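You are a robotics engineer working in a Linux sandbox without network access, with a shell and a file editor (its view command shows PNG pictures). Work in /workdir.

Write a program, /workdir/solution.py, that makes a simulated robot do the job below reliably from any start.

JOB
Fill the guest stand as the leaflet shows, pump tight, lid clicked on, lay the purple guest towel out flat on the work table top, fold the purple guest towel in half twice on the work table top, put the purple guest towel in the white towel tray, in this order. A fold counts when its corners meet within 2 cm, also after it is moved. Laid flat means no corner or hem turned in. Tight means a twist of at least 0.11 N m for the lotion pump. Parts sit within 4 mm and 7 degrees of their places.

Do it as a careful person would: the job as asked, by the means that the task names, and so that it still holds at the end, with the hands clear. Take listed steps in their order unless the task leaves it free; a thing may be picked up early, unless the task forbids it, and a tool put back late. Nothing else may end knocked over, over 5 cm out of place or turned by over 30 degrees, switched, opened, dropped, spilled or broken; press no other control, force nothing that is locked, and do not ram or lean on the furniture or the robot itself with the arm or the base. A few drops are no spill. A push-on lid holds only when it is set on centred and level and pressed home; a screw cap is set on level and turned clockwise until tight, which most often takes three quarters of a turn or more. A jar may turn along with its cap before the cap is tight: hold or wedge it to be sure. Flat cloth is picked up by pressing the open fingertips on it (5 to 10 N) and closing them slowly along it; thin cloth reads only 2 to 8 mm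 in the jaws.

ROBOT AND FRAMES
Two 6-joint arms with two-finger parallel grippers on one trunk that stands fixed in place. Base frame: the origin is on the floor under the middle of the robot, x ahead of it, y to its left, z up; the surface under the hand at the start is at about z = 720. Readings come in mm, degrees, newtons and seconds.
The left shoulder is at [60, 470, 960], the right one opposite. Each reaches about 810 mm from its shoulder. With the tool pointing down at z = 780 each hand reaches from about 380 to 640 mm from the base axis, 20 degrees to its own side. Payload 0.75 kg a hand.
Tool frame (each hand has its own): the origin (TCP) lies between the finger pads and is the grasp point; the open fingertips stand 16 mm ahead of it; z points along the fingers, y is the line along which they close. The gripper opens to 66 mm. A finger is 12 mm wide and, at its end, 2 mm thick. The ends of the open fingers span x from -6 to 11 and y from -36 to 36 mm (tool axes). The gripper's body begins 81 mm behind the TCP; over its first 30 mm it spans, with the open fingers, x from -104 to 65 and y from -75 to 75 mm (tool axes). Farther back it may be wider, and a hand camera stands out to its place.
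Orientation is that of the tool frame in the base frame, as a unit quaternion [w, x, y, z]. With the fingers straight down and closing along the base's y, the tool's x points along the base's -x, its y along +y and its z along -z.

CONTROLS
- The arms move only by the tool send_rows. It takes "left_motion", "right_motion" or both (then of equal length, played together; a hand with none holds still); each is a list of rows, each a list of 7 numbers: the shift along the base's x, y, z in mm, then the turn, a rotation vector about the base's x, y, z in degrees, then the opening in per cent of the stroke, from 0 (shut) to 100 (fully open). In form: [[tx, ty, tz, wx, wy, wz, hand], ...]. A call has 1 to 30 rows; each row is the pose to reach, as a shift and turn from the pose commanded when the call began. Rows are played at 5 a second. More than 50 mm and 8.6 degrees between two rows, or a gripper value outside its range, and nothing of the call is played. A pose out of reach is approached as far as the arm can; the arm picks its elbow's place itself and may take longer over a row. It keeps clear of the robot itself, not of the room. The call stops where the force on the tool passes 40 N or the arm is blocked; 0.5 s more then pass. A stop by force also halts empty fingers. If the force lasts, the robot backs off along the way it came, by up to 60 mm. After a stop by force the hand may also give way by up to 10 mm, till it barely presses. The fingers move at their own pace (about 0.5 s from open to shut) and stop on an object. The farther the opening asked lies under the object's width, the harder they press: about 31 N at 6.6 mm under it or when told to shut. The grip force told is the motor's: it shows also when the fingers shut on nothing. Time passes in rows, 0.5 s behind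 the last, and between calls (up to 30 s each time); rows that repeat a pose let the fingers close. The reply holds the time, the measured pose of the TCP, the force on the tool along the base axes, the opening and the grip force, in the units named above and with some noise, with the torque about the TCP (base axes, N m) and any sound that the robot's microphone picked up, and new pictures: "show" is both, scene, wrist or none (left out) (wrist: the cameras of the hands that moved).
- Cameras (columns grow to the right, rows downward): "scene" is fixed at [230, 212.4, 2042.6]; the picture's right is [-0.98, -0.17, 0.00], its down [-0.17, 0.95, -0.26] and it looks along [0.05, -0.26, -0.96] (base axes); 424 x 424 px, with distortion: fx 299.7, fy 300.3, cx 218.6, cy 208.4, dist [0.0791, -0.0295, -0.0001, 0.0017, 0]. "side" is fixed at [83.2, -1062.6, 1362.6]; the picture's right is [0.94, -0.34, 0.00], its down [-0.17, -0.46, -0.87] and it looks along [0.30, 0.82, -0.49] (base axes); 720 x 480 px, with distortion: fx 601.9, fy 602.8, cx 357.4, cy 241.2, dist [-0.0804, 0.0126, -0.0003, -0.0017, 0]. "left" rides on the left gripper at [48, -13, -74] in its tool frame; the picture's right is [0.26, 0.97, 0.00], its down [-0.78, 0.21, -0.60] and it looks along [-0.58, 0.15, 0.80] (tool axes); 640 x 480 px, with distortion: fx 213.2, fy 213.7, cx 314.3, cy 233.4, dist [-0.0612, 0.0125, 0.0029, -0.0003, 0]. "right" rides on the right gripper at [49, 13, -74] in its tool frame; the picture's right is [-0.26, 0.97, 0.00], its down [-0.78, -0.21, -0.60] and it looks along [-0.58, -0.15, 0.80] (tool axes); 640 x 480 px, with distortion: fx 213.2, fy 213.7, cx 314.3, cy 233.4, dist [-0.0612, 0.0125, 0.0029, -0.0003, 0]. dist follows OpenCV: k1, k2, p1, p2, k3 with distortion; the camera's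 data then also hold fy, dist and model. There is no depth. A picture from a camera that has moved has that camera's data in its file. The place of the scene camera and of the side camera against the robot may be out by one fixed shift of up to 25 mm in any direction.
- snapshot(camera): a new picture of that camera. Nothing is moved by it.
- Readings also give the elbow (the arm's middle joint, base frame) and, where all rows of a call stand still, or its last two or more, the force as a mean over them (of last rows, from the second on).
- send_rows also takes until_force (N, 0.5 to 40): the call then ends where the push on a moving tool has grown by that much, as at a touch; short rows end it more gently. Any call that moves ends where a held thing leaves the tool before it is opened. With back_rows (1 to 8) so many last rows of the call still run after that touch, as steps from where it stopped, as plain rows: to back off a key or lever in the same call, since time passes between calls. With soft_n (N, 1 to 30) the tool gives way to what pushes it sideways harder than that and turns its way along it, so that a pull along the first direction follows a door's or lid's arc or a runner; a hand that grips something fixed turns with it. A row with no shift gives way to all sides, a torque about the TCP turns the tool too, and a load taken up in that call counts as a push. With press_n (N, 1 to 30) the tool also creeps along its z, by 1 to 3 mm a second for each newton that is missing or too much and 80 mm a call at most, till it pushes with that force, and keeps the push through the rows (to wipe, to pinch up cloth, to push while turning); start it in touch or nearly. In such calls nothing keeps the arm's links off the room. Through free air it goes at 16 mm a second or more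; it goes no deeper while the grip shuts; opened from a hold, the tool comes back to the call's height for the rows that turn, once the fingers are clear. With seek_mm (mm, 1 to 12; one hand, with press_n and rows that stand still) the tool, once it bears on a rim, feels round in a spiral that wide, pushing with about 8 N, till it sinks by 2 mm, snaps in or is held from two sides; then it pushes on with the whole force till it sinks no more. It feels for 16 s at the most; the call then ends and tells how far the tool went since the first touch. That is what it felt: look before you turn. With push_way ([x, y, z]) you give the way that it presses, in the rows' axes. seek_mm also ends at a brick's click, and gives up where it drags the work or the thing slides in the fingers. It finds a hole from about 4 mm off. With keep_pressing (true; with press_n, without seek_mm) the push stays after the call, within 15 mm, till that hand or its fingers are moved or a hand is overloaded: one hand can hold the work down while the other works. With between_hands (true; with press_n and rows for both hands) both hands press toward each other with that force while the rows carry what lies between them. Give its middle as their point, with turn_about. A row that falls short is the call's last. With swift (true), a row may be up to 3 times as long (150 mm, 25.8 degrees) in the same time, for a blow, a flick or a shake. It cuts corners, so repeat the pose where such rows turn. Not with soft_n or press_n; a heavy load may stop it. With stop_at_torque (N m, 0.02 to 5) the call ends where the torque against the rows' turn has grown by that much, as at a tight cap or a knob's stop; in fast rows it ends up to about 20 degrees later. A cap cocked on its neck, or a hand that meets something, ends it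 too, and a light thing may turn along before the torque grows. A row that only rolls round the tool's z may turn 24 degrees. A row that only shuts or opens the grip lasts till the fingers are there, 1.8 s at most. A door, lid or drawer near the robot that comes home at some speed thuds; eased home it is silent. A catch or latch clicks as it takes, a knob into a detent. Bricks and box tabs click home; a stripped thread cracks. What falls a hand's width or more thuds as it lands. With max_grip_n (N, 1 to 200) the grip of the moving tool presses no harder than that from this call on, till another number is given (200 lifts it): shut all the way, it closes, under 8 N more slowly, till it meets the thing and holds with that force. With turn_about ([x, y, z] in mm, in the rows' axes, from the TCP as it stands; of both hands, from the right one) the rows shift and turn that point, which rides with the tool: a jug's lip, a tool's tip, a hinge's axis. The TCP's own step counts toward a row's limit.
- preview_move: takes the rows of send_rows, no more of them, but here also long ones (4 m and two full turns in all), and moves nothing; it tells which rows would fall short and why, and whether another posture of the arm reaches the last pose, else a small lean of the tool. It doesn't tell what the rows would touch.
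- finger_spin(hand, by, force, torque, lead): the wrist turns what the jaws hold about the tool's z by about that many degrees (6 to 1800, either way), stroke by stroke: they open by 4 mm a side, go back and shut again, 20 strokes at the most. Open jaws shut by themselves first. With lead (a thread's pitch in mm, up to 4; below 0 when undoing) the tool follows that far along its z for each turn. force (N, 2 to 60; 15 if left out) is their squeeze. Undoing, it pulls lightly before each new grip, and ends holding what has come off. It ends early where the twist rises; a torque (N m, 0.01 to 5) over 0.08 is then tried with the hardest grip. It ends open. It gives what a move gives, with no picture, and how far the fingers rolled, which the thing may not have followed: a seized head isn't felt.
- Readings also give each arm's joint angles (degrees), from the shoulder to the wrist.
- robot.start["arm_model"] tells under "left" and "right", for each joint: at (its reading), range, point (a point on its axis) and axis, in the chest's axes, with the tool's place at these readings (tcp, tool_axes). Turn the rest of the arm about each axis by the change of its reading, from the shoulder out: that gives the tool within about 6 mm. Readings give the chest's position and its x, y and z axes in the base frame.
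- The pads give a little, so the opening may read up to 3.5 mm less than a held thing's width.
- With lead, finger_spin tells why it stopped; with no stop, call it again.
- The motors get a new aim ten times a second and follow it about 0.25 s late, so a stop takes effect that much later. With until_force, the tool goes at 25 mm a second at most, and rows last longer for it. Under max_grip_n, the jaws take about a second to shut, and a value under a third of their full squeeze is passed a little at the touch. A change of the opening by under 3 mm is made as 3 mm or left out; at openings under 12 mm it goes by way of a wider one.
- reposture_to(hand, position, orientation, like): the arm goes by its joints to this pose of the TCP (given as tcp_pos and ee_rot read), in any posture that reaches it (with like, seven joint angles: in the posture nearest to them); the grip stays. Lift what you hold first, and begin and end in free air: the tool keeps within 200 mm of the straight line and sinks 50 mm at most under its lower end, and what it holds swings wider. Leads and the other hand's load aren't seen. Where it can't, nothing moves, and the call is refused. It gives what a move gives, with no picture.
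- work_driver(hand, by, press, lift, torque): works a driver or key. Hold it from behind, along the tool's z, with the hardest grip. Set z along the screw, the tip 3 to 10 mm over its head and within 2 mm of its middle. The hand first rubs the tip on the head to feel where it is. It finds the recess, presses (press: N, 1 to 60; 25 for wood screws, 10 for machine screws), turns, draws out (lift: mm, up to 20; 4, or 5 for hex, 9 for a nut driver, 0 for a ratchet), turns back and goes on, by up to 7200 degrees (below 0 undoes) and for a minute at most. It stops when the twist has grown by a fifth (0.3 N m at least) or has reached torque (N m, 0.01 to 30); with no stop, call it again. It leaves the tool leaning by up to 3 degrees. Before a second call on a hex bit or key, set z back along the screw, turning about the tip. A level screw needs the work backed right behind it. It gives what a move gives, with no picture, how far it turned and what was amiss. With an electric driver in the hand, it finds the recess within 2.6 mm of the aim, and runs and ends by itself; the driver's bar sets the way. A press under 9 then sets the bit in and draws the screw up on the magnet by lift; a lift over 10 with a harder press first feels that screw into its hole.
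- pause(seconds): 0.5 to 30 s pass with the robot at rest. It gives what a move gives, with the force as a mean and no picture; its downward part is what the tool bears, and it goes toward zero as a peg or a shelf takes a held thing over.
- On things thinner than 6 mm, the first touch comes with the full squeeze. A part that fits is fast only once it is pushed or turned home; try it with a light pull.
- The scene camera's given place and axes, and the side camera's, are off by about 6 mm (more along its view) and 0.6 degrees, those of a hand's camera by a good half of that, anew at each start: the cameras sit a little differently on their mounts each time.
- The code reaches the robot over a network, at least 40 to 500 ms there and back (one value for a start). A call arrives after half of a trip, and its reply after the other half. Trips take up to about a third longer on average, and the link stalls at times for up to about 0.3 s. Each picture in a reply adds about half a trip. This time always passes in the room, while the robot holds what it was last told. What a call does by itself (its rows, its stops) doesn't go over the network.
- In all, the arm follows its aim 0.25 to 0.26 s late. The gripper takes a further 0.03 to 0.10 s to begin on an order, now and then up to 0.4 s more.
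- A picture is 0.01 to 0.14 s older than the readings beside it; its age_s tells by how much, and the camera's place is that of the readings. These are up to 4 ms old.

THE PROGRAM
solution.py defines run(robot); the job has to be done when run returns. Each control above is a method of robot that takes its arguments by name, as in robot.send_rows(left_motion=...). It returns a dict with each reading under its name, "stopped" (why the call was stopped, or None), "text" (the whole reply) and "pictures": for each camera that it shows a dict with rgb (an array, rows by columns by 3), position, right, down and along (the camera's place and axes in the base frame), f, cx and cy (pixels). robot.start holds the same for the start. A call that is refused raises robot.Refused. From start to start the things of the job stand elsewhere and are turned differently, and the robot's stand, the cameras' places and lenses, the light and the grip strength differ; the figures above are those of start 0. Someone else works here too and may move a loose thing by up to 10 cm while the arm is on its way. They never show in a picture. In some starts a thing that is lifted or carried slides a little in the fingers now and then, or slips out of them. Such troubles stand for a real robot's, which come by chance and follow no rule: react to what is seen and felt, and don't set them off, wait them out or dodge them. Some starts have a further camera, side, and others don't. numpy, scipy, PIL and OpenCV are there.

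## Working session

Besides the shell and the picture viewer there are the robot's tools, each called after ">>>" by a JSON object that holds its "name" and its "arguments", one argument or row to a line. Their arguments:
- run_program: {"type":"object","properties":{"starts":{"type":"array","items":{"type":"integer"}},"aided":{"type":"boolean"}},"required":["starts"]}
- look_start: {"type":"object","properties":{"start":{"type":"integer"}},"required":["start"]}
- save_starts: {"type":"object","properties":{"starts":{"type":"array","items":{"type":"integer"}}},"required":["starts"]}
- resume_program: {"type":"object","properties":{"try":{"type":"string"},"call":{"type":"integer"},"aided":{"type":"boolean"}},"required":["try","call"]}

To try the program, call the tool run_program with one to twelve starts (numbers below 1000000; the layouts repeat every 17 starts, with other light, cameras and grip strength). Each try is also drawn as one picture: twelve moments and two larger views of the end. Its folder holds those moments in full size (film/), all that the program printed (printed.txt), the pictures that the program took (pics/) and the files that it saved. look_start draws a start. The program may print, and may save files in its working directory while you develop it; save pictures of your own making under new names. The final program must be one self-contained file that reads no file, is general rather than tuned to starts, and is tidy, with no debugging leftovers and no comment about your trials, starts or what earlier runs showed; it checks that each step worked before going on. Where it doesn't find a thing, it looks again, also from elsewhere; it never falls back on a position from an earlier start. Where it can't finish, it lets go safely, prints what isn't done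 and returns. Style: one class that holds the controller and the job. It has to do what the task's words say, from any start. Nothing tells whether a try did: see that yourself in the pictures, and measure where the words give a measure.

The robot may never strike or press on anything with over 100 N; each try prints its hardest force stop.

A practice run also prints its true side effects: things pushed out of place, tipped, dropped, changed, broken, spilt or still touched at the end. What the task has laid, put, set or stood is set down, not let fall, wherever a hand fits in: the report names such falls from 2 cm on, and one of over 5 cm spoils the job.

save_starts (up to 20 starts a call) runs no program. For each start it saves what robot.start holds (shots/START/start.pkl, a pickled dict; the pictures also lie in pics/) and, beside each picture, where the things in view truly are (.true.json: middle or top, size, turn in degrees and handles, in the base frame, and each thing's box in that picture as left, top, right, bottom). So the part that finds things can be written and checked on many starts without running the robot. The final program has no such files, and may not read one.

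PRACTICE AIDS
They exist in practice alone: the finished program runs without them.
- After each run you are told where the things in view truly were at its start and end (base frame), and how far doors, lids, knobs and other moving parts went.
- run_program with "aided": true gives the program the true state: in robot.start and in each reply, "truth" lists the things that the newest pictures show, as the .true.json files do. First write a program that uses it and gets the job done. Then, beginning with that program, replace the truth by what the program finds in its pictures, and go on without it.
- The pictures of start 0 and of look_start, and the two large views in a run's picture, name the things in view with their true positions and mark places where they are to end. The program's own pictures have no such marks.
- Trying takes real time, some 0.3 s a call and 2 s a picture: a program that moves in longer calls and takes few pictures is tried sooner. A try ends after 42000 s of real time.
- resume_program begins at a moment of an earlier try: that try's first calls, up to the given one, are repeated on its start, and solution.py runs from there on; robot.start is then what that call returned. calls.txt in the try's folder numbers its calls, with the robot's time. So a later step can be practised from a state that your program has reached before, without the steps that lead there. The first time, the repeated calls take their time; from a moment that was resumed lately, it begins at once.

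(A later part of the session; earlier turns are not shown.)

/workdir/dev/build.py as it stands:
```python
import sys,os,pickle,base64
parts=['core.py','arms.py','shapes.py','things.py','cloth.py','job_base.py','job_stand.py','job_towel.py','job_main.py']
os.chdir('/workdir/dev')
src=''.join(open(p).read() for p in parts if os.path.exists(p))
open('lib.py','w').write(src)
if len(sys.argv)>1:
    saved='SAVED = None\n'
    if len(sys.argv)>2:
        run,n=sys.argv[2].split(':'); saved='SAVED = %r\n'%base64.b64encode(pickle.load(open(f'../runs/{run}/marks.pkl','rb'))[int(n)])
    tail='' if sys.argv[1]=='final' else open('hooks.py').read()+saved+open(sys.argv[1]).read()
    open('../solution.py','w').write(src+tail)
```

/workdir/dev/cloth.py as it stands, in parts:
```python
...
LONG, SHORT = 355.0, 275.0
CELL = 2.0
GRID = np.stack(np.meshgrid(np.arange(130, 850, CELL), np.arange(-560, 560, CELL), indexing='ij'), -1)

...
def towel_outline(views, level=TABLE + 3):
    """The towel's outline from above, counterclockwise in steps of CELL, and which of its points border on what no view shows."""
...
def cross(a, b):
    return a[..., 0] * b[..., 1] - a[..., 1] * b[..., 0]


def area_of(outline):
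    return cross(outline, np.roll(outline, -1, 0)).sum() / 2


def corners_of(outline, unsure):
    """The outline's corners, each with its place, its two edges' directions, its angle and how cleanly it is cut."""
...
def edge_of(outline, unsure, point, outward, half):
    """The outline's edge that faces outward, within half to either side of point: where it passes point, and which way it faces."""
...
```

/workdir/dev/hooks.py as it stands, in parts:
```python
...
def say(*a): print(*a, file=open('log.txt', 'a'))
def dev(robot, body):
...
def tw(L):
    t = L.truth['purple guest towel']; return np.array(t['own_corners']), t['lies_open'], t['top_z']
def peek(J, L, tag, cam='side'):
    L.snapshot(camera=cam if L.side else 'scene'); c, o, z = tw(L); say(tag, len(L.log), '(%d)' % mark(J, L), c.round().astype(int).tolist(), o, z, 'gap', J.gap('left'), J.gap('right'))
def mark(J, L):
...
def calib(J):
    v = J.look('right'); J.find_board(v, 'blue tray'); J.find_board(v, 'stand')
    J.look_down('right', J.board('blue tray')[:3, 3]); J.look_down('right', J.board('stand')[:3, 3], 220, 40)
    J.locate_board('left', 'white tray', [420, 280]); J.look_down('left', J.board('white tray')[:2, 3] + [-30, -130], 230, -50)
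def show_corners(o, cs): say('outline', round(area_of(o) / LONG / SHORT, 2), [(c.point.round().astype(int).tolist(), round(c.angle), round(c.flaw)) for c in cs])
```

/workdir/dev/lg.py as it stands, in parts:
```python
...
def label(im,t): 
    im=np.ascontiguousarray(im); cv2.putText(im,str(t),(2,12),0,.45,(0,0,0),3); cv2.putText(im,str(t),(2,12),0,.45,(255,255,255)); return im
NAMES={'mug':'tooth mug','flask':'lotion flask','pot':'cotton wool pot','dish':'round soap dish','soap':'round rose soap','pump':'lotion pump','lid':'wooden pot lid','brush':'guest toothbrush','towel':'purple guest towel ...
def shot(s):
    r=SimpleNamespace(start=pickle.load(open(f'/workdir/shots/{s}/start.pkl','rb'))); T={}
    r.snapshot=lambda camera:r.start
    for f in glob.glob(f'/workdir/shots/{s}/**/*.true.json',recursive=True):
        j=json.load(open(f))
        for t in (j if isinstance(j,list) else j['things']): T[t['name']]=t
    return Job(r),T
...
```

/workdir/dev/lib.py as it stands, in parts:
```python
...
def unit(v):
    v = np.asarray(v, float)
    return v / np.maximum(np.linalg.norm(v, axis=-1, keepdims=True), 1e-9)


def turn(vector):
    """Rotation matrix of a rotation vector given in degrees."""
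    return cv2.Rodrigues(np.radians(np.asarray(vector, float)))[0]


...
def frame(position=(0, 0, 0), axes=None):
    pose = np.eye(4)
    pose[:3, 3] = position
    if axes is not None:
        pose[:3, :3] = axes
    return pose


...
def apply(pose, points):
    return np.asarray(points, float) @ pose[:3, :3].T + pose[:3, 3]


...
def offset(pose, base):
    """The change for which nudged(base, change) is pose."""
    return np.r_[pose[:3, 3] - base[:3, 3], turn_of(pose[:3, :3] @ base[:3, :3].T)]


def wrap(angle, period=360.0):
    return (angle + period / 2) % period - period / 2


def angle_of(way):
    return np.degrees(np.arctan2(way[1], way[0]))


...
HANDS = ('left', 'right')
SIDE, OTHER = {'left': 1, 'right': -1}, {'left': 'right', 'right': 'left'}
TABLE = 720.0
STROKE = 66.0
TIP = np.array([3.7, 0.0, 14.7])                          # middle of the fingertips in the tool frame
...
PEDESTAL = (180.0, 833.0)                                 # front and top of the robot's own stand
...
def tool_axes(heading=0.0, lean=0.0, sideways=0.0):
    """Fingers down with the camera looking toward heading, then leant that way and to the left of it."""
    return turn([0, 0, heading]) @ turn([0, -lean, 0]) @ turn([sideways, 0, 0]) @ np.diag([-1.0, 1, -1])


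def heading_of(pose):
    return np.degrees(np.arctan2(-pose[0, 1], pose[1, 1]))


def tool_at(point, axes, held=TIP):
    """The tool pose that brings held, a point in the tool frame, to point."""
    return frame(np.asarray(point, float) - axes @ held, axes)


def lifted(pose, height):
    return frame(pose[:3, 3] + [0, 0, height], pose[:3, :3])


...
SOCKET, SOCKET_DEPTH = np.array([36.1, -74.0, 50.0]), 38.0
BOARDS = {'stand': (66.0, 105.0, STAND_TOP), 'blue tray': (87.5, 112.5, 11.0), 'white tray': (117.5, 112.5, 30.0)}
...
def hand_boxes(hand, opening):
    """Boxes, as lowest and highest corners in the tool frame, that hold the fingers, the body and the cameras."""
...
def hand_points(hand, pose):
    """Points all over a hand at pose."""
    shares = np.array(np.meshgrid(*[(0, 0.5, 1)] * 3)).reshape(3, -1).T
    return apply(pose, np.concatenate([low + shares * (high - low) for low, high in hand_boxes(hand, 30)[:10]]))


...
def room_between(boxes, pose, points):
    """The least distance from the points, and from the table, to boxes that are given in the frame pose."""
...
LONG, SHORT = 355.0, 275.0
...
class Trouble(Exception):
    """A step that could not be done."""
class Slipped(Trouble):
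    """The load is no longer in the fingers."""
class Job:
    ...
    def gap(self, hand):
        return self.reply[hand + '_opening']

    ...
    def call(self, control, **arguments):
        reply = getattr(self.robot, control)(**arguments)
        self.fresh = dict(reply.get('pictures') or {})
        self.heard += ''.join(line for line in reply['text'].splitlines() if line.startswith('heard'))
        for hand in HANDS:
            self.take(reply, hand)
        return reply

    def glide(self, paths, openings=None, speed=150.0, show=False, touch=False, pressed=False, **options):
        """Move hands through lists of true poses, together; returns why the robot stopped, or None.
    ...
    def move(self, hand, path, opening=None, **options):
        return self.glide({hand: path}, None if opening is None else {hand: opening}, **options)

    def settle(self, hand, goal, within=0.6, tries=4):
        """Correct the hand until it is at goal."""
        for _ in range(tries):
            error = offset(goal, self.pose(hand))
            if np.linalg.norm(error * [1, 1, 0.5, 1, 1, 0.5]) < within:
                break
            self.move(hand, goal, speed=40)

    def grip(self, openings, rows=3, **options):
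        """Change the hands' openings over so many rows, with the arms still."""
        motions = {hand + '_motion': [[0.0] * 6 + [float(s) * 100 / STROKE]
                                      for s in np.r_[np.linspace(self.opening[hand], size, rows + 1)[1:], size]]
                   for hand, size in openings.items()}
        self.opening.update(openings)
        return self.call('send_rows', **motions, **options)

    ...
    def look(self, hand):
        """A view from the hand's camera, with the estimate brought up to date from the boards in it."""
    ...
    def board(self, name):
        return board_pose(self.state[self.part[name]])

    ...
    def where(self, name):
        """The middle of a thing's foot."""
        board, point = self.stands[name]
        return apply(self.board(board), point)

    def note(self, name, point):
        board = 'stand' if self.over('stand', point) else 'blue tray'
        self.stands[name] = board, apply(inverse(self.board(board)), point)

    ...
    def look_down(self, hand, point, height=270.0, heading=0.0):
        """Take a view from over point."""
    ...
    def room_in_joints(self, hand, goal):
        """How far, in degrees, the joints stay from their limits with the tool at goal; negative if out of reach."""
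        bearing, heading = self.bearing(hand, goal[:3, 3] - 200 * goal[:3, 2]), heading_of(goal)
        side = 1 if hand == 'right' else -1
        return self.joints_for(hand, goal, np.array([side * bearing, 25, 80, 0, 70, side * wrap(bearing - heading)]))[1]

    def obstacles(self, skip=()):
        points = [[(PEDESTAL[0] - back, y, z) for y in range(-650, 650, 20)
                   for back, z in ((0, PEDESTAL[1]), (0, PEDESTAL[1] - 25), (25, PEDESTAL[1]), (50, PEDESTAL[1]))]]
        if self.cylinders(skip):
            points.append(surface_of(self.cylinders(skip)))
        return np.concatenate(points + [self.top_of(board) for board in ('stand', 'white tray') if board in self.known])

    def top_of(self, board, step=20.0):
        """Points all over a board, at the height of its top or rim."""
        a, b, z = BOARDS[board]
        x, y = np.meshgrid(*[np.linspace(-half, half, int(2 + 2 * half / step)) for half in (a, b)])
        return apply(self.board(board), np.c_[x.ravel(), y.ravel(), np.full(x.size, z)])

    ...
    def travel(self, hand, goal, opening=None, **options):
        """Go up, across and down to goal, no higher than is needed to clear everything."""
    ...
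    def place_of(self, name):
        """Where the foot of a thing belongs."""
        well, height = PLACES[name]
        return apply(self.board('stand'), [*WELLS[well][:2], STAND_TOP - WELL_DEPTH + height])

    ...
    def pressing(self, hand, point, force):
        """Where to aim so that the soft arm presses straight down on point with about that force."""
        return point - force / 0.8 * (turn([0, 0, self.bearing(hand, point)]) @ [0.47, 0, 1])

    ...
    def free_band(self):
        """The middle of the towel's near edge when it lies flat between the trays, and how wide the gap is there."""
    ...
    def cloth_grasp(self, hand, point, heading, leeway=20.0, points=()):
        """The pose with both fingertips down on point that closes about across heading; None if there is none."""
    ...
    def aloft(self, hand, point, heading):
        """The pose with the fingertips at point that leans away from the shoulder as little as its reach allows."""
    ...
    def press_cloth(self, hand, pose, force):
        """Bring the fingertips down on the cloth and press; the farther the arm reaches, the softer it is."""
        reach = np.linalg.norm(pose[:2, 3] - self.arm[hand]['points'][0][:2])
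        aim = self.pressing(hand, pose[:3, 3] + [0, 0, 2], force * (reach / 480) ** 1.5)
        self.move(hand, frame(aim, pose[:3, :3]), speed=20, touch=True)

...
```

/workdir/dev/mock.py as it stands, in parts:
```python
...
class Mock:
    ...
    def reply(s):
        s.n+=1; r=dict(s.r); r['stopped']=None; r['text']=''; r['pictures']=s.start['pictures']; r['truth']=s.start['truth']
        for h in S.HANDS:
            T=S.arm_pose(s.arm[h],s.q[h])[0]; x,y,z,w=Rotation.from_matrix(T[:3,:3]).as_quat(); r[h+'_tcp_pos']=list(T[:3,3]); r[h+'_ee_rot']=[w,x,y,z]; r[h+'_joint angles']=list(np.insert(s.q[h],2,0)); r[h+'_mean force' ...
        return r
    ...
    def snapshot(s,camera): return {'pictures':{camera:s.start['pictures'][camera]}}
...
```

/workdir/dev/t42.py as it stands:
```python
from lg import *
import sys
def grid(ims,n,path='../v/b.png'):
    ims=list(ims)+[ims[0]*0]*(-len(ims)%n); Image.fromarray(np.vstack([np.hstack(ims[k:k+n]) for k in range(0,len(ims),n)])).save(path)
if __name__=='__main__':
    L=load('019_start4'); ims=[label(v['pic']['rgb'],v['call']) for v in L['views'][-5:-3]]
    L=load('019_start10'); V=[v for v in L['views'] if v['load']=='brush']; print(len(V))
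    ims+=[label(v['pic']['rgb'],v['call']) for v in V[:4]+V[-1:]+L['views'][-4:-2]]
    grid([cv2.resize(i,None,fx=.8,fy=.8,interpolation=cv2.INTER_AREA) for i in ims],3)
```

View /workdir/v/b.png

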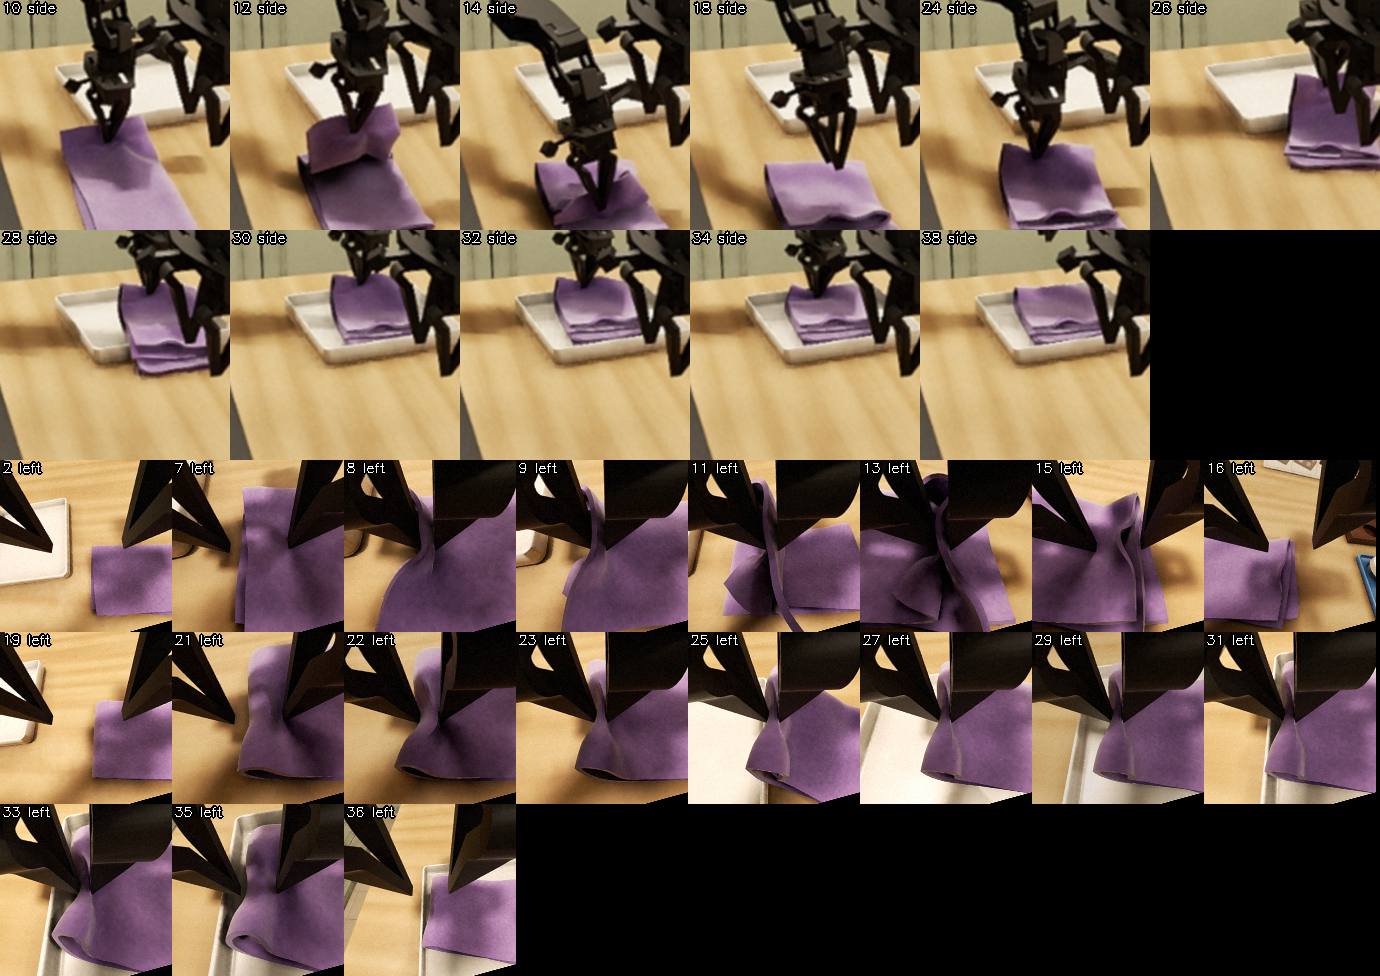

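```bash
cd /workdir/dev
cat > e11.py <<'E'
def body(J, L):
    h = 'left'
    for d, wait in (([8, 8], 0), ([8, 8], 25), ([25, 25], 5), ([5, 5], 0)):
        c = tw(L)[0][3]; p = np.r_[c[:2] + d, TABLE + 14]
        g = J.aloft(h, p, 0); J.travel(h, lifted(g, 40), 0); J.press_cloth(h, g, 4)
        if wait: J.call('pause', seconds=wait)
        L.snapshot(camera=h); peek(J, L, 'pat'); J.move(h, lifted(g, 50), show=True); J.call('pause', seconds=3); peek(J, L, 'up')
def run(robot): dev(robot, body)
E
python build.py e11.py 038_start0:178
```

```text
(no output)
```

>>> {"name": "resume_program", "arguments": {
  "try": "038_start0",
  "call": 178,
  "aided": true
}}

```text
start 0: the program ran to its end; ended at 476 s after 30 calls; force stops 0; side effects: none; picture: runs/039_start0/film.png
truly, at the start (base frame, mm): guest stand middle [510.0, -390.0, 745.0], turned -90.0 degrees; round soap dish middle [369.0, -325.0, 739.0], turned -94.0 degrees; round rose soap middle [304.0, -321.0, 736.0], turned -94.0 degrees; tooth mug middle [365.0, -398.0, 763.0], turned -94.0 degrees; guest toothbrush middle [263.0, -408.0, 736.0], turned -4.0 degrees; lotion flask middle [301.0, -378.0, 763.0], turned -94.0 degrees; cotton wool pot middle [302.0, -439.0, 745.0], turned -94.0 degrees; lotion pump middle [351.0, -479.0, 759.0], turned -94.0 degrees; wooden pot lid middle [478.0, -442.0, 756.0], turned -90.0 degrees; purple guest towel middle [426.0, -70.0, 739.0], its own corners [[344.0, 19.0, 724.0], [419.0, -93.0, 723.0], [344.0, -180.0, 723.0], [556.0, -42.0, 723.0]], 30% lying open; work table top top [600.0, -38.0, 720.0], turned -90.0 degrees; guest towel tray top [456.0, 278.0, 725.0], turned -85.0 degrees; toiletries tray middle [317.0, -397.0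, 745.0], turned -94.0 degrees; white towel tray middle [456.0, 278.0, 735.0], turned -85.0 degrees
truly, at the end (base frame, mm): guest stand middle [510.0, -390.0, 745.0], turned -90.0 degrees; round soap dish middle [369.0, -325.0, 739.0], turned -94.0 degrees; round rose soap middle [304.0, -321.0, 736.0], turned -94.0 degrees; tooth mug middle [365.0, -398.0, 763.0], turned -94.0 degrees; guest toothbrush middle [263.0, -408.0, 736.0], turned -4.0 degrees; lotion flask middle [301.0, -378.0, 763.0], turned -94.0 degrees; cotton wool pot middle [302.0, -439.0, 745.0], turned -94.0 degrees; lotion pump middle [351.0, -479.0, 759.0], turned -94.0 degrees; wooden pot lid middle [478.0, -442.0, 756.0], turned -90.0 degrees; purple guest towel middle [464.0, 288.0, 737.0], its own corners [[395.0, 212.0, 738.0], [403.0, 193.0, 740.0], [401.0, 193.0, 728.0], [399.0, 216.0, 749.0]], 27% lying open; work table top top [600.0, -38.0, 720.0], turned -90.0 degrees; guest towel tray top [456.0, 278.0, 725.0], turned -85.0 degrees; white towel tray middle [456.0, 278.0, 735.0], turned -85.0 degrees; toiletries tray middle [317.0, -397.0, 745.0], turned -94.0 degrees
```

```bash
cd /workdir/dev; cat ../runs/039_start0/log.txt
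```

```text
pat 4 (182) [[390, 218, 731], [396, 202, 736], [395, 200, 728], [397, 226, 733]] 0.27 761.0 gap 0.0 66.0
up 7 (185) [[390, 217, 740], [397, 199, 739], [395, 199, 728], [396, 225, 750]] 0.27 761.0 gap 0.0 66.0
pat 12 (190) [[394, 215, 731], [400, 198, 736], [399, 197, 727], [399, 222, 733]] 0.27 760.0 gap 0.0 66.0
up 15 (193) [[393, 214, 740], [400, 196, 739], [399, 197, 728], [398, 221, 749]] 0.27 760.0 gap 0.0 66.0
pat 20 (198) [[396, 214, 741], [402, 196, 741], [399, 195, 728], [401, 221, 745]] 0.27 759.0 gap 0.0 66.0
up 23 (201) [[394, 212, 740], [402, 195, 739], [400, 195, 728], [399, 219, 752]] 0.27 760.0 gap 0.0 66.0
pat 27 (205) [[396, 211, 729], [402, 194, 735], [401, 194, 727], [400, 217, 731]] 0.27 759.0 gap 0.0 66.0
up 30 (208) [[395, 212, 738], [403, 193, 740], [401, 193, 728], [399, 216, 749]] 0.27 760.0 gap 0.0 66.0
```

```bash
cd /workdir/dev
cat > t53.py <<'E'
from lg import *
import lib; lib.say=print
np.set_printoptions(suppress=True,precision=0)
def staged(s):
    J,T=shot(s)
    for b in BOARDS:
        t=T[NAMES[b]]; J.state[J.part[b]]=[*t['centre'][:2],t['yaw']+90]; J.known.add(b)
    for n in ('mug','flask','pump','pot','dish','lid','soap'): J.note(n,J.place_of(n))
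    J.note('socket', apply(J.board('stand'), SOCKET * [1, 1, 0])); J.note('brush',J.where('socket')+[0,0,12])
    return J,T
def ln(g): return None if g is None else (round(heading_of(g)),round(np.degrees(np.arccos(-g[2,2]))))
if __name__=='__main__':
  for s in range(17):
    J,T=staged(s); near,gap=J.free_band(); out=[]
    for h in HANDS:
        c=SimpleNamespace(point=near+[SHORT,SIDE[h]*LONG/2],edges=np.array([[-1.,0],[0,-SIDE[h]]]),inward=unit([-1,-SIDE[h]]),angle=90,flaw=2)
        out.append(ln(J.cloth_grasp(h,c.point+[-12,-11*SIDE[h]],-90*SIDE[h],5)))
    w=J.top_of('white tray',5); lim=w[np.abs(w[:,0]-near[0]-70)<85,1].min(initial=400); tt=T['work table top']
    print(s,near,round(gap),out,'tray',J.state[J.part['white tray']],'lim',round(lim),'blue x',round(J.top_of('blue tray')[:,0].min()),{k:tt[k] for k in tt if k in('top','size','yaw','centre')})
E
python build.py; python t53.py
```

```text
0 [270. -62.] 436 [(-90, 8), (90, 0)] tray [456. 278.   5.] lim 156 blue x 222 {'top': [600.0, -38.0, 720.0], 'size': [1156.0, 790.0], 'yaw': -90.0}
1 [270. -56.] 443 [(-90, 8), (90, 0)] tray [403. 280.   1.] lim 165 blue x 240 {'top': [600.0, -38.0, 720.0], 'size': [1156.0, 790.0], 'yaw': -90.0}
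2 [ 270. -124.] 422 [(-90, 32), (90, 8)] tray [414. 245.  32.] lim 87 blue x 226 {'top': [600.0, -88.0, 720.0], 'size': [1156.0, 790.0], 'yaw': -90.0}
3 [270. -15.] 440 [(-90, 0), (90, 0)] tray [449. 334.  -9.] lim 224 blue x 232 {'top': [600.0, 12.0, 720.0], 'size': [1156.0, 790.0], 'yaw': -90.0}
4 [270. -73.] 424 [(-90, 16), (90, 0)] tray [352. 260.   5.] lim 139 blue x 171 {'top': [550.0, -38.0, 720.0], 'size': [1156.0, 790.0], 'yaw': -90.0}
5 [270. -75.] 404 [(-90, 16), (90, 0)] tray [403. 285. -33.] lim 137 blue x 190 {'top': [550.0, -38.0, 720.0], 'size': [1156.0, 790.0], 'yaw': -90.0}
6 [282. -58.] 441 [(-90, 16), (90, 0)] tray [455. 297. -12.] lim 186 blue x 282 {'top': [650.0, -38.0, 720.0], 'size': [1156.0, 790.0], 'yaw': -90.0}
7 [278. -66.] 437 [(-90, 16), (90, 0)] tray [488. 303. -24.] lim 206 blue x 278 {'top': [650.0, -38.0, 720.0], 'size': [1156.0, 790.0], 'yaw': -90.0}
8 [270. -68.] 419 [(-90, 16), (90, 0)] tray [421. 283.  17.] lim 141 blue x 240 {'top': [600.0, -38.0, 720.0], 'size': [1156.0, 790.0], 'yaw': -90.0}Traceback (most recent call last):
  File "/workdir/dev/t53.py", line 14, in <module>
    J,T=staged(s); near,gap=J.free_band(); out=[]
        ~~~~~~^^^
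  File "/workdir/dev/t53.py", line 7, in staged
    t=T[NAMES[b]]; J.state[J.part[b]]=[*t['centre'][:2],t['yaw']+90]; J.known.add(b)
      ~^^^^^^^^^^
KeyError: 'white towel tray'
```

```bash
cd /workdir/dev; python - <<'E'
from lg import *
for s in range(9,17): print(s,[k for k in shot(s)[1] if 'tray' in k or 'towel' in k])
E
sed -i "s/t=T\[NAMES\[b\]\]; J.state\[J.part\[b\]\]=\[\*t\['centre'\]\[:2\]/t=T.get(NAMES[b]) or T['guest towel tray']; J.state[J.part[b]]=[*t.get('centre',t.get('top'))[:2]/; s/for s in range(17)/for s in range(9,17)/" t53.py; python t53.py | cut -c1-130
```

```text
9 ['purple guest towel', 'guest towel tray', 'toiletries tray', 'damp guest towel']
10 ['purple guest towel', 'guest towel tray', 'toiletries tray', 'white towel tray']
11 ['purple guest towel', 'guest towel tray', 'toiletries tray', 'white towel tray', 'damp guest towel']
12 ['purple guest towel', 'guest towel tray', 'toiletries tray', 'white towel tray', 'damp guest towel']
13 ['purple guest towel', 'guest towel tray', 'toiletries tray', 'white towel tray']
14 ['purple guest towel', 'guest towel tray', 'toiletries tray', 'white towel tray']
15 ['purple guest towel', 'guest towel tray', 'toiletries tray', 'white towel tray']
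16 ['purple guest towel', 'guest towel tray', 'toiletries tray', 'white towel tray']
9 [270. -64.] 443 [(-90, 8), (90, 0)] tray [431. 292.  12.] lim 158 blue x 229 {'top': [600.0, -38.0, 720.0], 'size': [1156.0, 790
10 [290. -84.] 388 [(-90, 32), (90, 0)] tray [466. 252.  17.] lim 110 blue x 290 {'top': [650.0, -38.0, 720.0], 'size': [1156.0, 7
11 [270. -55.] 454 [(-90, 8), (90, 0)] tray [408. 295.  -3.] lim 182 blue x 190 {'top': [550.0, -38.0, 720.0], 'size': [1156.0, 79
12 [270. -60.] 435 [(-90, 8), (90, 0)] tray [400. 290. -11.] lim 171 blue x 240 {'top': [600.0, -38.0, 720.0], 'size': [1156.0, 79
13 [ 270. -168.] 420 [None, (90, 0)] tray [363. 159.  -2.] lim 44 blue x 190 {'top': [550.0, -138.0, 720.0], 'size': [1156.0, 790.
14 [270. -64.] 442 [(-90, 8), (90, 0)] tray [429. 293. -13.] lim 179 blue x 227 {'top': [600.0, -38.0, 720.0], 'size': [1156.0, 79
15 [270. -77.] 414 [(-90, 16), (90, 8)] tray [389. 272.  17.] lim 130 blue x 188 {'top': [550.0, -38.0, 720.0], 'size': [1156.0, 7
16 [290.  -5.] 446 [(-90, 8), (90, 0)] tray [482. 339.   4.] lim 219 blue x 290 {'top': [650.0, 12.0, 720.0], 'size': [1156.0, 790
```

```bash
cd /workdir/dev; python - <<'E'
from t42 import *
ims=[]; names=set()
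for s in range(17):
    J,T=shot(s)
    for k,t in T.items():
        if k not in NAMES.values() and k not in('guest towel tray','work table top'): print(s,k,t.get('centre',t.get('top')),t.get('size'))
    if s in(9,11,12): ims.append(label(J.robot.start['pictures']['scene']['rgb'],s))
grid(ims,3)
E
```

```text
9 damp guest towel [452.0, -822.0, 775.0] None
11 damp guest towel [402.0, -822.0, 775.0] None
12 damp guest towel [453.0, -822.0, 775.0] None
12 muddy handkerchief [98.0, -782.0, 761.0] None
```

View /workdir/v/b.png

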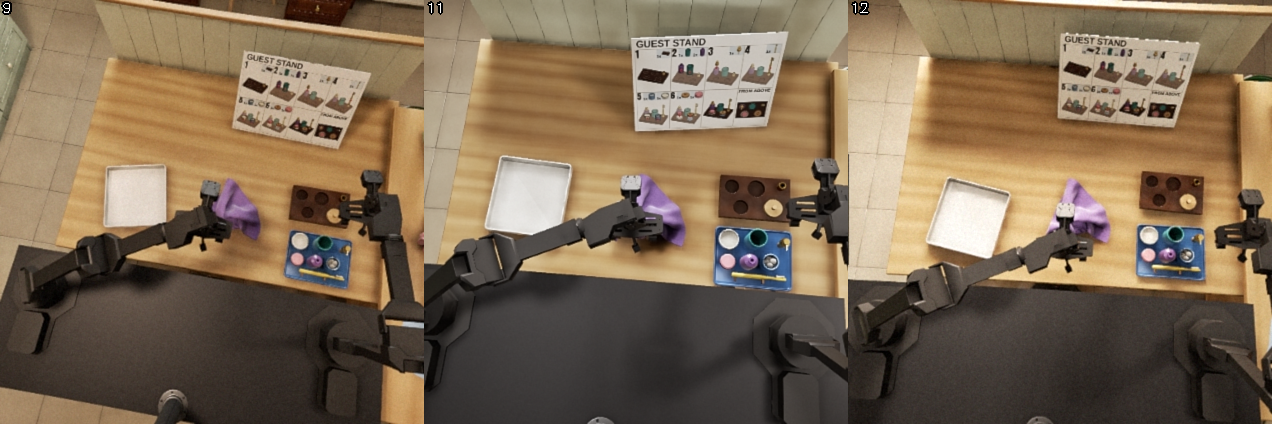

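```bash
cd /workdir/dev; cp job_towel.py job_towel_old.txt; cat > job_towel.py <<'E'

    # ------------------------------------------------------------ seeing and taking cloth

    def stand_by(self, hand):
        goal = tool_at([330, 360 * SIDE[hand], TABLE + 260], tool_axes())
        if np.linalg.norm(offset(goal, self.pose(hand))) > 20:
            self.travel(hand, goal, STROKE)

    def free_band(self, depth=SHORT):
        """Where the towel's near edge belongs, and the right and left ends of the free table behind it."""
        near = max(PEDESTAL[0] + 72, self.top_of('blue tray')[:, 0].min() - 10)
        tops = [np.r_[self.top_of('blue tray', 8), self.top_of('stand', 8)], self.top_of('white tray', 8)]
        right, left = (top[(top[:, 0] > near - 15) & (top[:, 0] < near + depth + 35), 1] for top in tops)
        return near, right.max(initial=-400), left.min(initial=400)

    def towel_place(self):
        """The middle of the towel's near edge when it lies flat between the trays."""
        near, right, left = self.free_band()
        half = min(LONG / 2 + 45, (left - right) / 2)
        return np.array([near, np.clip(-40, right + half, left - half)])

    def see_towel(self, hand, point, level=TABLE + 3):
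        """The towel's outline and corners, from as many views as it takes to see all of it."""
        self.stand_by(OTHER[hand])
        views, spot = [], np.array(point[:2])
        for heading in (0, 0, 25, -25, 50):
            views.append(self.look_down(hand, np.clip(spot, [270, -400], [600, 400]), 350, heading * -SIDE[hand]))
            outline, unsure = towel_outline(views, level)
            if len(outline) > 100 and not unsure.any():
                break
            if len(outline) > 100:
                spot = outline[np.argmax(sum(np.roll(unsure, k) * (40 - abs(k)) for k in range(-39, 40)))] - [10, 0]
            else:
                spot = point[:2] + turn([0, 0, 100 * len(views)])[:2, 0] * 130
        if len(outline) < 100:
            raise Trouble('the towel was not found')
        views[-1].tag = len(views)
        show_corners(outline, corners_of(outline, unsure)); peek(self, self.robot, 'seen')
        return outline, corners_of(outline, unsure)

    def see_corner(self, hand, point, within):
        """The corner that the hand's camera shows nearest to point, or None."""
        corners = [c for c in corners_of(*towel_outline([self.look(hand)])) if np.linalg.norm(c.point - point) < within]
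        return min(corners, key=lambda c: np.linalg.norm(c.point - point), default=None)

    def see_edge(self, point, outward, level):
        """From above it, the towel's edge near point that faces outward: its middle and which way it faces."""
        for height, ahead in ((150, 0), (190, 40), (190, -40)):
            spot = np.r_[point + ahead * outward, TABLE + height]
            self.travel('left', self.aloft('left', spot, angle_of(outward) - 90), STROKE, show=True)
            seen = towel_outline([self.look('left')], level)
            edge = edge_of(*seen, point, outward, 40)
            if edge:
                return middle_of(*seen, *edge), edge[1]
        raise Trouble("the towel's edge was not found")

    def cloth_grasp(self, hand, point, heading, leeway, opening=40, points=()):
        """The pose with both fingertips down on point that closes about across heading; None if there is none."""
        bearing, options = self.bearing(hand, point), []
        points = np.concatenate([self.obstacles(), self.top_of('blue tray', 8.0), np.reshape(points, (-1, 3))])
        for way in heading + np.arange(-180, 180, 15):
            off, outward = abs(wrap(way - heading, 180)), wrap(way - bearing)
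            options += [(off / leeway + abs(lean) / 15 + abs(outward) / 90, way, lean) for lean in range(-24, 41, 4)
                        if off <= 3 * leeway and abs(outward) < 150]
        for _, way, lean in sorted(options):
            pose = tool_at(np.r_[point[:2], TABLE + 3], tool_axes(way, lean))
            wrist = pose[:3, 3] - 200 * pose[:3, 2] - self.arm[hand]['points'][0]
            if np.hypot(*wrist[:2]) < 610 and room_between(hand_boxes(hand, opening), lifted(pose, 5), points) > 5 and \
                    all(self.room_in_joints(hand, lifted(pose, up)) > 3 for up in (-10, 70)):
                return pose
        return None

    def corner_grasp(self, hand, corner, toward, points=()):
        """A grasp for a corner: on the hem that leads toward a point if it lies clean, else round its tip."""
        if abs(corner.angle - 90) < 20 and corner.flaw < 7:
            along, across = sorted(corner.edges, key=lambda edge: edge @ (corner.point - toward))
            grasp = self.cloth_grasp(hand, corner.point + INSET * along + 12 * across, angle_of(along), 10, points=points)
            if grasp is not None:
                return grasp
        return self.cloth_grasp(hand, corner.point + 17 * corner.inward, angle_of(corner.inward), 25, points=points)

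    def aloft(self, hand, point, heading):
        """The pose with the fingertips at point that leans away from the shoulder as little as its reach allows."""
        out = turn([0, 0, self.bearing(hand, point)])
        for lean in range(0, 90, 4):
            pose = tool_at(point, turn(-lean * out[:, 1]) @ tool_axes(heading))
            if self.room_in_joints(hand, pose) > 6:
                break
        return pose

    def tips(self, hand):
        return apply(self.pose(hand), TIP)

    def span(self):
        return np.linalg.norm(self.tips('left') - self.tips('right'))

    def pinch(self, hand, grasp, opening, force, rise=12.0):
        """Press the open fingertips on the cloth, close them along it and lift; gives the thickness held.

        The farther the arm reaches, the softer it is."""
        self.move(hand, lifted(grasp, rise + 2), opening, speed=80)
        self.settle(hand, lifted(grasp, rise), 3.0, 2)
        reach = np.linalg.norm(grasp[:2, 3] - self.arm[hand]['points'][0][:2])
        aim = self.pressing(hand, grasp[:3, 3] + [0, 0, 2], force * (reach / 480) ** 1.5)
        self.move(hand, frame(aim, grasp[:3, :3]), speed=20, touch=True, show=True)
        say('  pressed', hand, round(heading_of(grasp)), round(np.degrees(np.arccos(-grasp[2, 2]))), self.tips(hand) - apply(grasp, TIP), self.reply[hand + '_force'])
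        self.grip({hand: 0}, int(opening / 4.4))
        self.move(hand, lifted(self.pose(hand), 20), speed=40, show=True)
        say('  closed', self.gap(hand))
        return self.gap(hand)

    def take_corner(self, hand, corner, toward):
        """Pinch up a corner, by sight; tells whether it is held."""
        for force in (10, 13, 16):
            other = hand_points(OTHER[hand], self.pose(OTHER[hand]))
            grasp = self.corner_grasp(hand, corner, toward, other)
            if grasp is None:
                break
            self.travel(hand, lifted(grasp, 75), STROKE, show=True)
            corner = self.see_corner(hand, corner.point, 45)
            grasp = corner and self.corner_grasp(hand, corner, toward, other)
            if grasp is None:
                break
            if self.pinch(hand, grasp, 40, force) > THIN:
                return True
        return False

    def lead(self, stops, headings, opening=None, **options):
        """Move fingertips through stops (x, y, height over the table); unless they are to open, they must keep the cloth."""
        for first in (0, -1):
            paths = {hand: [self.aloft(hand, np.add(stop, [0, 0, TABLE]), headings[hand]) for stop in stops[hand][first:]] for hand in stops}
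            stopped = self.glide(paths, opening and dict.fromkeys(stops, opening), **{'speed': 80, **options})
            if not opening and min(map(self.gap, stops)) < THIN:
                raise Slipped('the towel slipped')
            if not stopped:
                return
        raise Trouble(f'an arm was stopped: {stopped}')

    def release(self, points, headings, way, opening):
        """Open the fingers at points while they go on this way, so that they stroke the hem out and drag nothing back."""
        def stops(*steps):
            return {hand: [point + np.r_[ahead * way, rise] for ahead, rise in steps] for hand, point in points.items()}

        self.lead(stops((opening / 2 - 4, 0)), headings, opening, speed=20)
        self.lead(stops((33, 8), (33, 80)), headings, opening, speed=50, show=True)

    def put_down(self):
        """Lower whatever cloth the hands hold onto the table, and let go of it."""
        held = [hand for hand in HANDS if self.opening[hand] == 0 and self.gap(hand) > THIN]
        near = self.towel_place()
        points = {hand: np.r_[np.clip(self.tips(hand)[:2] - near, [50, -140], [200, 140]) + near, 40] for hand in held}
        if held:
            self.glide({hand: self.aloft(hand, points[hand] + [0, 0, TABLE], self.heading(hand)) for hand in held}, speed=60)
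        for hand in [hand for hand in HANDS if self.opening[hand] == 0]:
            self.grip({hand: 45})
            self.move(hand, lifted(self.pose(hand), 80))

    # ------------------------------------------------------------ laying the towel out

    def best_pair(self, corners, tried):
        """The two corners that are most likely the ends of a long edge and can be taken, or None."""
        def cost(pair):
            again = sum(min(np.linalg.norm(c.point - point) for point in tried) < 50 for c in pair) if tried else 0
            return sum(c.flaw + max((c.angle - 100) / 3, (80 - c.angle) / 12, 0) for c in pair) + \
                abs(np.linalg.norm(pair[0].point - pair[1].point) - LONG) / 8 + 20 * (again == 2)

        for left, right in sorted(((a, b) for a in corners for b in corners if a.point[1] - b.point[1] > 60), key=cost):
            grasp = self.corner_grasp('left', left, right.point)
            if grasp is not None and np.linalg.norm(left.point - right.point) > 170:
                taken = np.concatenate([hand_points('left', lifted(grasp, up)) for up in (-60, 0, 40)])
                if self.corner_grasp('right', right, left.point, taken) is not None:
                    return {'left': left, 'right': right}
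        return None

    def take_pair(self, pair):
        """Pinch up a corner with each hand; gives the hands that hold theirs."""
        self.travel('right', self.aloft('right', np.r_[pair['right'].point + [0, -70], TABLE + 230].clip([300, -400, 0]), 60))
        return [hand for hand in HANDS if self.take_corner(hand, pair[hand], pair[OTHER[hand]].point)]

    def spread(self):
        """With the towel in both hands: lift it, pull it taut and draw it down onto the table, toward the robot.

        Gives the length of cloth between the hands."""
        def both(*stops):
            return {hand: [np.r_[near + [ahead, SIDE[hand] * width / 2], height] for ahead, width, height in stops] for hand in HANDS}

        near, span = self.towel_place(), max(self.span() - 60, 190)
        self.glide({hand: lifted(self.pose(hand), 100) for hand in HANDS})
        self.lead(both((170, span, 340), (170, span + 10, 340)), FACING, speed=100)
        for span in np.arange(span + 25, 390, 15):
            before = self.span()
            self.lead(both((170, span, 340)), FACING, speed=40, touch=True)
            say('  span', round(span), round(self.span() - before, 1), self.reply['left_force'], self.reply['right_force'], self.gap('left'), self.gap('right'))
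            if self.span() - before < 10.5 and span > 230:
                break
        peek(self, self.robot, 'taut')
        span = self.span() - 8
        hang, last = min(LONG - 25, SHORT * LONG / (span + 55)), min(span, LONG - 2 * INSET)
        self.lead(both((hang + 45, span, hang + 25)), FACING)
        self.call('pause', seconds=1)
        self.lead(both((75, span, 50), (25, last, 11)), FACING, show=True)
        peek(self, self.robot, 'laid')
        self.release({hand: stops[0] for hand, stops in both((25, last, 11)).items()}, FACING, np.array([-0.6, 0]), 30)
        return span

    def draw_out(self, hand):
        """With a corner in one hand: let the towel hang, and draw it down across the table so that its opposite corner shows."""
        near, side = self.towel_place(), SIDE[hand]
        self.stand_by(OTHER[hand])
        self.move(hand, lifted(self.pose(hand), 100))
        stops = [np.r_[near + [ahead, side * across], height] for ahead, across, height in ((190, -130, 430), (90, 150, 12))]
        self.lead({hand: stops[:1]}, FACING, speed=100)
        self.call('pause', seconds=1.5)
        self.lead({hand: stops[1:]}, FACING)
        self.release({hand: stops[1]}, FACING, np.zeros(2), 36)

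    def flatten(self):
        """Lay the towel out flat between the trays; gives its far corners."""
        tried, areas = [], [0.0]
        for _ in range(12):
            outline, corners = self.see_towel('right', self.towel_place() + [70, 0])
            far = self.far_corners(outline, corners)
            if far:
                return far
            areas.append(area_of(outline) / (LONG * SHORT))
            stuck = len(areas) > 3 and areas[-1] < min(0.8, areas[-3] + 0.1)
            pair = None if stuck else self.best_pair(corners, tried)
            held = self.take_pair(pair) if pair else self.take_any(outline, corners)
            try:
                if len(held) == 2:
                    self.spread()
                elif held:
                    self.draw_out(held[0])
                    areas = [0.0]
            except Slipped:
                self.put_down()
            tried = [self.tips(hand)[:2] for hand in held]
        raise Trouble('the towel would not lie flat')

    def take_any(self, outline, corners):
        """Pinch up the cleanest corner that a hand can take; gives that hand in a list."""
        for corner in sorted(corners, key=lambda c: c.flaw + abs(c.angle - 90) / 5):
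            for hand in sorted(HANDS, key=lambda hand: -SIDE[hand] * corner.point[1]):
                if self.corner_grasp(hand, corner, outline.mean(0)) is not None:
                    self.stand_by(OTHER[hand])
                    return [hand] * self.take_corner(hand, corner, outline.mean(0))
        raise Trouble('no corner of the towel can be taken')

    def far_corners(self, outline, corners):
        """The far corners, by hand, if the towel lies flat and crosswise with nothing turned in and can be taken there."""
        sides = rectangle_of(corners)
        if not sides or area_of(outline) < 0.95 * LONG * SHORT:
            return None
        far, lengths = sides
        say('  sides', lengths)
        if np.abs(lengths - [LONG, SHORT, LONG, SHORT]).max() > 14 or max(c.flaw for c in corners) > 8:
            return None
        return far if all(self.corner_grasp(hand, far[hand], far[OTHER[hand]].point) is not None for hand in HANDS) else None

    # ------------------------------------------------------------ folding the towel and putting it away

    def fold_lengthwise(self, far):
        """Bring the far corners onto the near ones; gives the middle of the strip's left end and which way that faces."""
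        def both(*stops):
            return {hand: [np.r_[near + [ahead, SIDE[hand] * span / 2], height] for ahead, height in stops] for hand in HANDS}

        if len(self.take_pair(far)) < 2:
            raise Trouble('the towel could not be taken by its corners')
        near, span = self.towel_place(), self.span()
        self.lead(both((SHORT - 10, 22), (SHORT - 60, 60), (SHORT - 115, 105), (SHORT - 180, 70)), FACING, show=True)
        ends = {hand: self.see_corner(hand, near + [20, SIDE[hand] * LONG / 2], 50) for hand in HANDS}
        if not all(ends.values()):
            raise Trouble("the towel's near corners were not seen")
        peek(self, self.robot, 'top')
        left = unit(ends['left'].point - ends['right'].point)
        way, middle = np.array([-left[1], left[0]]), (ends['left'].point + ends['right'].point) / 2 - INNER_GAIN / 2 * left
        headings = {hand: angle_of(-SIDE[hand] * left) for hand in HANDS}
        points = {hand: np.r_[middle + SIDE[hand] * span / 2 * left - 23 * way, 14] for hand in HANDS}
        self.lead({hand: [points[hand]] for hand in HANDS}, headings, speed=60, show=True)
        peek(self, self.robot, 'down')
        self.release(points, headings, way, 32)
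        outline, corners = self.see_towel('right', middle - 60 * way, TABLE + 9)
        size = np.ptp(outline @ np.c_[way, left], axis=0)
        say('  strip', size)
        if abs(size[0] - SHORT / 2) > 18 or abs(size[1] - LONG) > 28:
            raise Trouble('the first fold came out crooked')
        return ends['left'].point - SHORT / 4 * way, left

    def take_end(self, end, outward):
        """Pinch up both layers at the middle of the strip's end; gives the way along the strip."""
        for bite, force in ((BITE, 9), (BITE, 12), (BITE + 5, 14)):
            end, outward = self.see_edge(end, outward, TABLE + 6)
            grasp = self.cloth_grasp('left', end - (bite / 2 - 5) * outward, angle_of(outward) - 90, 1, bite + 10)
            if grasp is None:
                break
            if self.pinch('left', grasp, bite + 10, force, 20) > 5.5:
                return -outward
            self.move('left', lifted(grasp, 10), speed=40)
            self.grip({'left': 40}, 6)
            self.move('left', lifted(grasp, 60))
        raise Trouble('the folded towel could not be taken by its end')

    def fold_across(self, end, outward):
        """Bring the strip's left end onto its right end; gives the middle of the new fold and which way that faces.

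        The strip is first drawn within easy reach. How high its end is lifted sets where it folds: if the
        flap proves short, it is lifted again, higher."""
        def along(*stops):
            return {'left': [np.r_[end - back * way, height] for back, height in stops]}

        way = self.take_end(end, outward)
        peek(self, self.robot, 'held')
        end = self.tips('left')[:2] + (LONG - BITE) * way
        drag = max(0.0, min(-140, self.free_band(SHORT / 2)[2] - LONG / 2 - 45) - end[1])
        end, height, heading = end - drag * way, LONG / 2 - BITE - 5, {'left': angle_of(way) + 90}
        self.lead(along((LONG - BITE - drag + 10, 65), (LONG - BITE - 10, 65), (245, height - 8), (175, height), (115, 92)), heading, show=True)
        end, way = self.see_end(end, way)
        peek(self, self.robot, 'top')
        for _ in range(4):
            heading = {'left': angle_of(way) + 90}
            self.lead(along((SPRING, 26)), heading, speed=60, show=True)
            end, way = self.see_end(end, way)
            short = (end - self.tips('left')[:2]) @ way - SPRING
            say('  short', short, cross(way, end - self.tips('left')[:2]), angle_of(way)); peek(self, self.robot, 'down')
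            if short < 5:
                break
            height += short / 2
            self.lead(along((115, height - 20), (175, height), (115, 92)), heading)
        self.release({'left': np.r_[end - max(short + SPRING, SPRING) * way, 26]}, heading, way, 42)
        self.call('pause', seconds=2)
        end, way = self.see_end(end, way, TABLE + 12)
        fold, outward = self.see_edge(end - FOLDED * way, -way, TABLE + 14)
        say('  folded', (end - fold) @ way); peek(self, self.robot, 'FOLDED')
        if abs((end - fold) @ way - FOLDED) > 14:
            raise Trouble('the second fold came out crooked')
        return fold, outward

    def see_end(self, end, way, level=TABLE + 6):
        """The middle of the strip's right end and which way it faces, as the left hand sees it from where it is."""
        seen = towel_outline([self.look('left')], level)
        edge = edge_of(*seen, end, way, 45)
        if not edge:
            raise Trouble("the towel's end was not seen")
        return middle_of(*seen, *edge), edge[1]

    def draw_into_tray(self, fold, outward):
        """Take the towel by its fold and draw it over the rim into the tray; hanging, its layers would part."""
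        def along(*stops):
            return {'left': [np.r_[tray[:2, 3] + ahead * way, height] for ahead, height in stops]}

        heading = angle_of(outward) - 90
        if self.pinch('left', self.aloft('left', np.r_[fold - 10 * outward, TABLE + 5], heading), 46, 0, 35) < 5.5:
            raise Trouble('the folded towel could not be taken')
        tray = self.board('white tray')
        way = max((sign * tray[:2, k] for sign in (1, -1) for k in (0, 1)), key=lambda way: way @ (unit(tray[:2, 3] - fold) + outward))
        heading = {'left': angle_of(way) - 90}
        self.move('left', lifted(self.pose('left'), 40))
        self.lead(along((-125, 70), (-30, 70), (50, 60), (78, 45), (72, 22)), heading, speed=60, show=True)
        self.grip({'left': 34}, 4)
        self.move('left', lifted(self.pose('left'), 110), show=True)
        peek(self, self.robot, 'TRAY')
E
python - <<'E'
s=open('cloth.py').read()
s=s.replace("CELL = 2.0\n","""FOLDED = 182.0                                            # its length when folded twice
THIN = 1.5                                                # the least that cloth reads in the jaws
INSET = 11.0                                              # a corner is held this far along its hem
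BITE, SPRING = 44.0, 44.0                                 # how much of the strip's end is pinched up, and springs out when let go
INNER_GAIN = 12.0                                         # how much longer the inner layer comes out of the second fold
FACING = {'left': -90.0, 'right': 90.0}                   # headings of the hands when they hold an edge between them
CELL = 2.0
""")
s+='''

def middle_of(outline, unsure, point, outward):
    """The middle of the folded towel's end at point, measured from its near side where that shows."""
    near = np.array([-outward[1], outward[0]]) * np.sign(outward[1])
    side = edge_of(outline, unsure, point - 60 * outward + SHORT / 4 * near, near, 35)
    return point + ((side[0] - point) @ near - SHORT / 4) * near if side else point


def rectangle_of(corners):
    """If there are four corners: the far ones by hand, and the lengths of the sides from the far one round; else None."""
    if len(corners) != 4:
        return None
    points = np.array([corner.point for corner in corners])
    k = np.argmax(points[:, 0] + np.roll(points[:, 0], -1))
    return {'right': corners[k], 'left': corners[(k + 1) % 4]}, np.roll(np.linalg.norm(np.roll(points, -1, 0) - points, axis=1), -k)
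'''
open('cloth.py','w').write(s)
s=open('hooks.py').read()
s=s.replace("c, o, z = tw(L); say(tag,","c, o, z = tw(L); d = lambda a, b: np.linalg.norm((c[a] - c[b])[:2]).round(); say(tag, *(['SPREAD', max(d(a, b) for a in range(4) for b in range(4))] if tag.isupper() else []),")
s=s.replace("    t = L.truth['purple guest towel'];","    if 'purple guest towel' not in L.truth: return np.zeros((4, 3)), 0, 0\n    t = L.truth['purple guest towel'];")
open('hooks.py','w').write(s)
E
cat > e6.py <<'E'
def body(J, L):
    calib(J); say("band", J.free_band())
    J.draw_into_tray(*J.fold_across(*J.fold_lengthwise(J.flatten())))
def run(robot): dev(robot, body)
E
python build.py e6.py; cat mock.py
```

```text
"""kinematic stand-in for smoke tests: python3 mock.py [start]"""
import sys,os,pickle,json,glob,numpy as np
sys.path.insert(0,'/workdir'); import solution as S
from scipy.spatial.transform import Rotation
class Mock:
    class Refused(Exception): pass
    def __init__(s,k):
        s.start=pickle.load(open(f'/workdir/shots/{k}/start.pkl','rb')); s.r=dict(s.start); T={}
        for f in glob.glob(f'/workdir/shots/{k}/**/*.true.json',recursive=True):
            j=json.load(open(f))
            for t in (j if isinstance(j,list) else j['things']): T[t['name']]=t
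        s.start['truth']=list(T.values()); s.arm={h:S.arm_of(s.start,h) for h in S.HANDS}; s.q={h:s.arm[h]['at'] for h in S.HANDS}; s.n=0
    def reply(s):
        s.n+=1; r=dict(s.r); r['stopped']=None; r['text']=''; r['pictures']=s.start['pictures']; r['truth']=s.start['truth']
        for h in S.HANDS:
            T=S.arm_pose(s.arm[h],s.q[h])[0]; x,y,z,w=Rotation.from_matrix(T[:3,:3]).as_quat(); r[h+'_tcp_pos']=list(T[:3,3]); r[h+'_ee_rot']=[w,x,y,z]; r[h+'_joint angles']=list(np.insert(s.q[h],2,0)); r[h+'_mean force']=[0,0,0]
        return r
    def send_rows(s,**k):
        for h in S.HANDS:
            m=k.get(h+'_motion')
            if m is None: continue
            assert 1<=len(m)<=30 and all(0<=a[6]<=100 for a in m); json.dumps(m); T0=S.arm_pose(s.arm[h],s.q[h])[0]; last=T0
            for a in m:
                T=S.nudged(T0,np.array(a[:6])); d=S.offset(T,last); assert np.linalg.norm(d[:3])<=50 and np.linalg.norm(d[3:])<=(24 if 'stop_at_torque' in k else 8.6),d; last=T
                s.q[h],room=S.arm_joints(s.arm[h],T,s.q[h])
            if room<0: print('mock: out of reach',h,T[:3,3].round(),round(room,1))
            s.r[h+'_opening']=m[-1][6]*.66
        return s.reply()
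    def snapshot(s,camera): return {'pictures':{camera:s.start['pictures'][camera]}}
    def __getattr__(s,n): return lambda **k:s.reply()
os.makedirs('/tmp/mock',exist_ok=True); os.chdir('/tmp/mock'); open('log.txt','w')
m=Mock(int(sys.argv[1]) if len(sys.argv)>1 else 0); S.run(m); print('calls',m.n); t=open('log.txt').read(); print(t[t.index('Traceback'):] if 'Traceback' in t else '')
```

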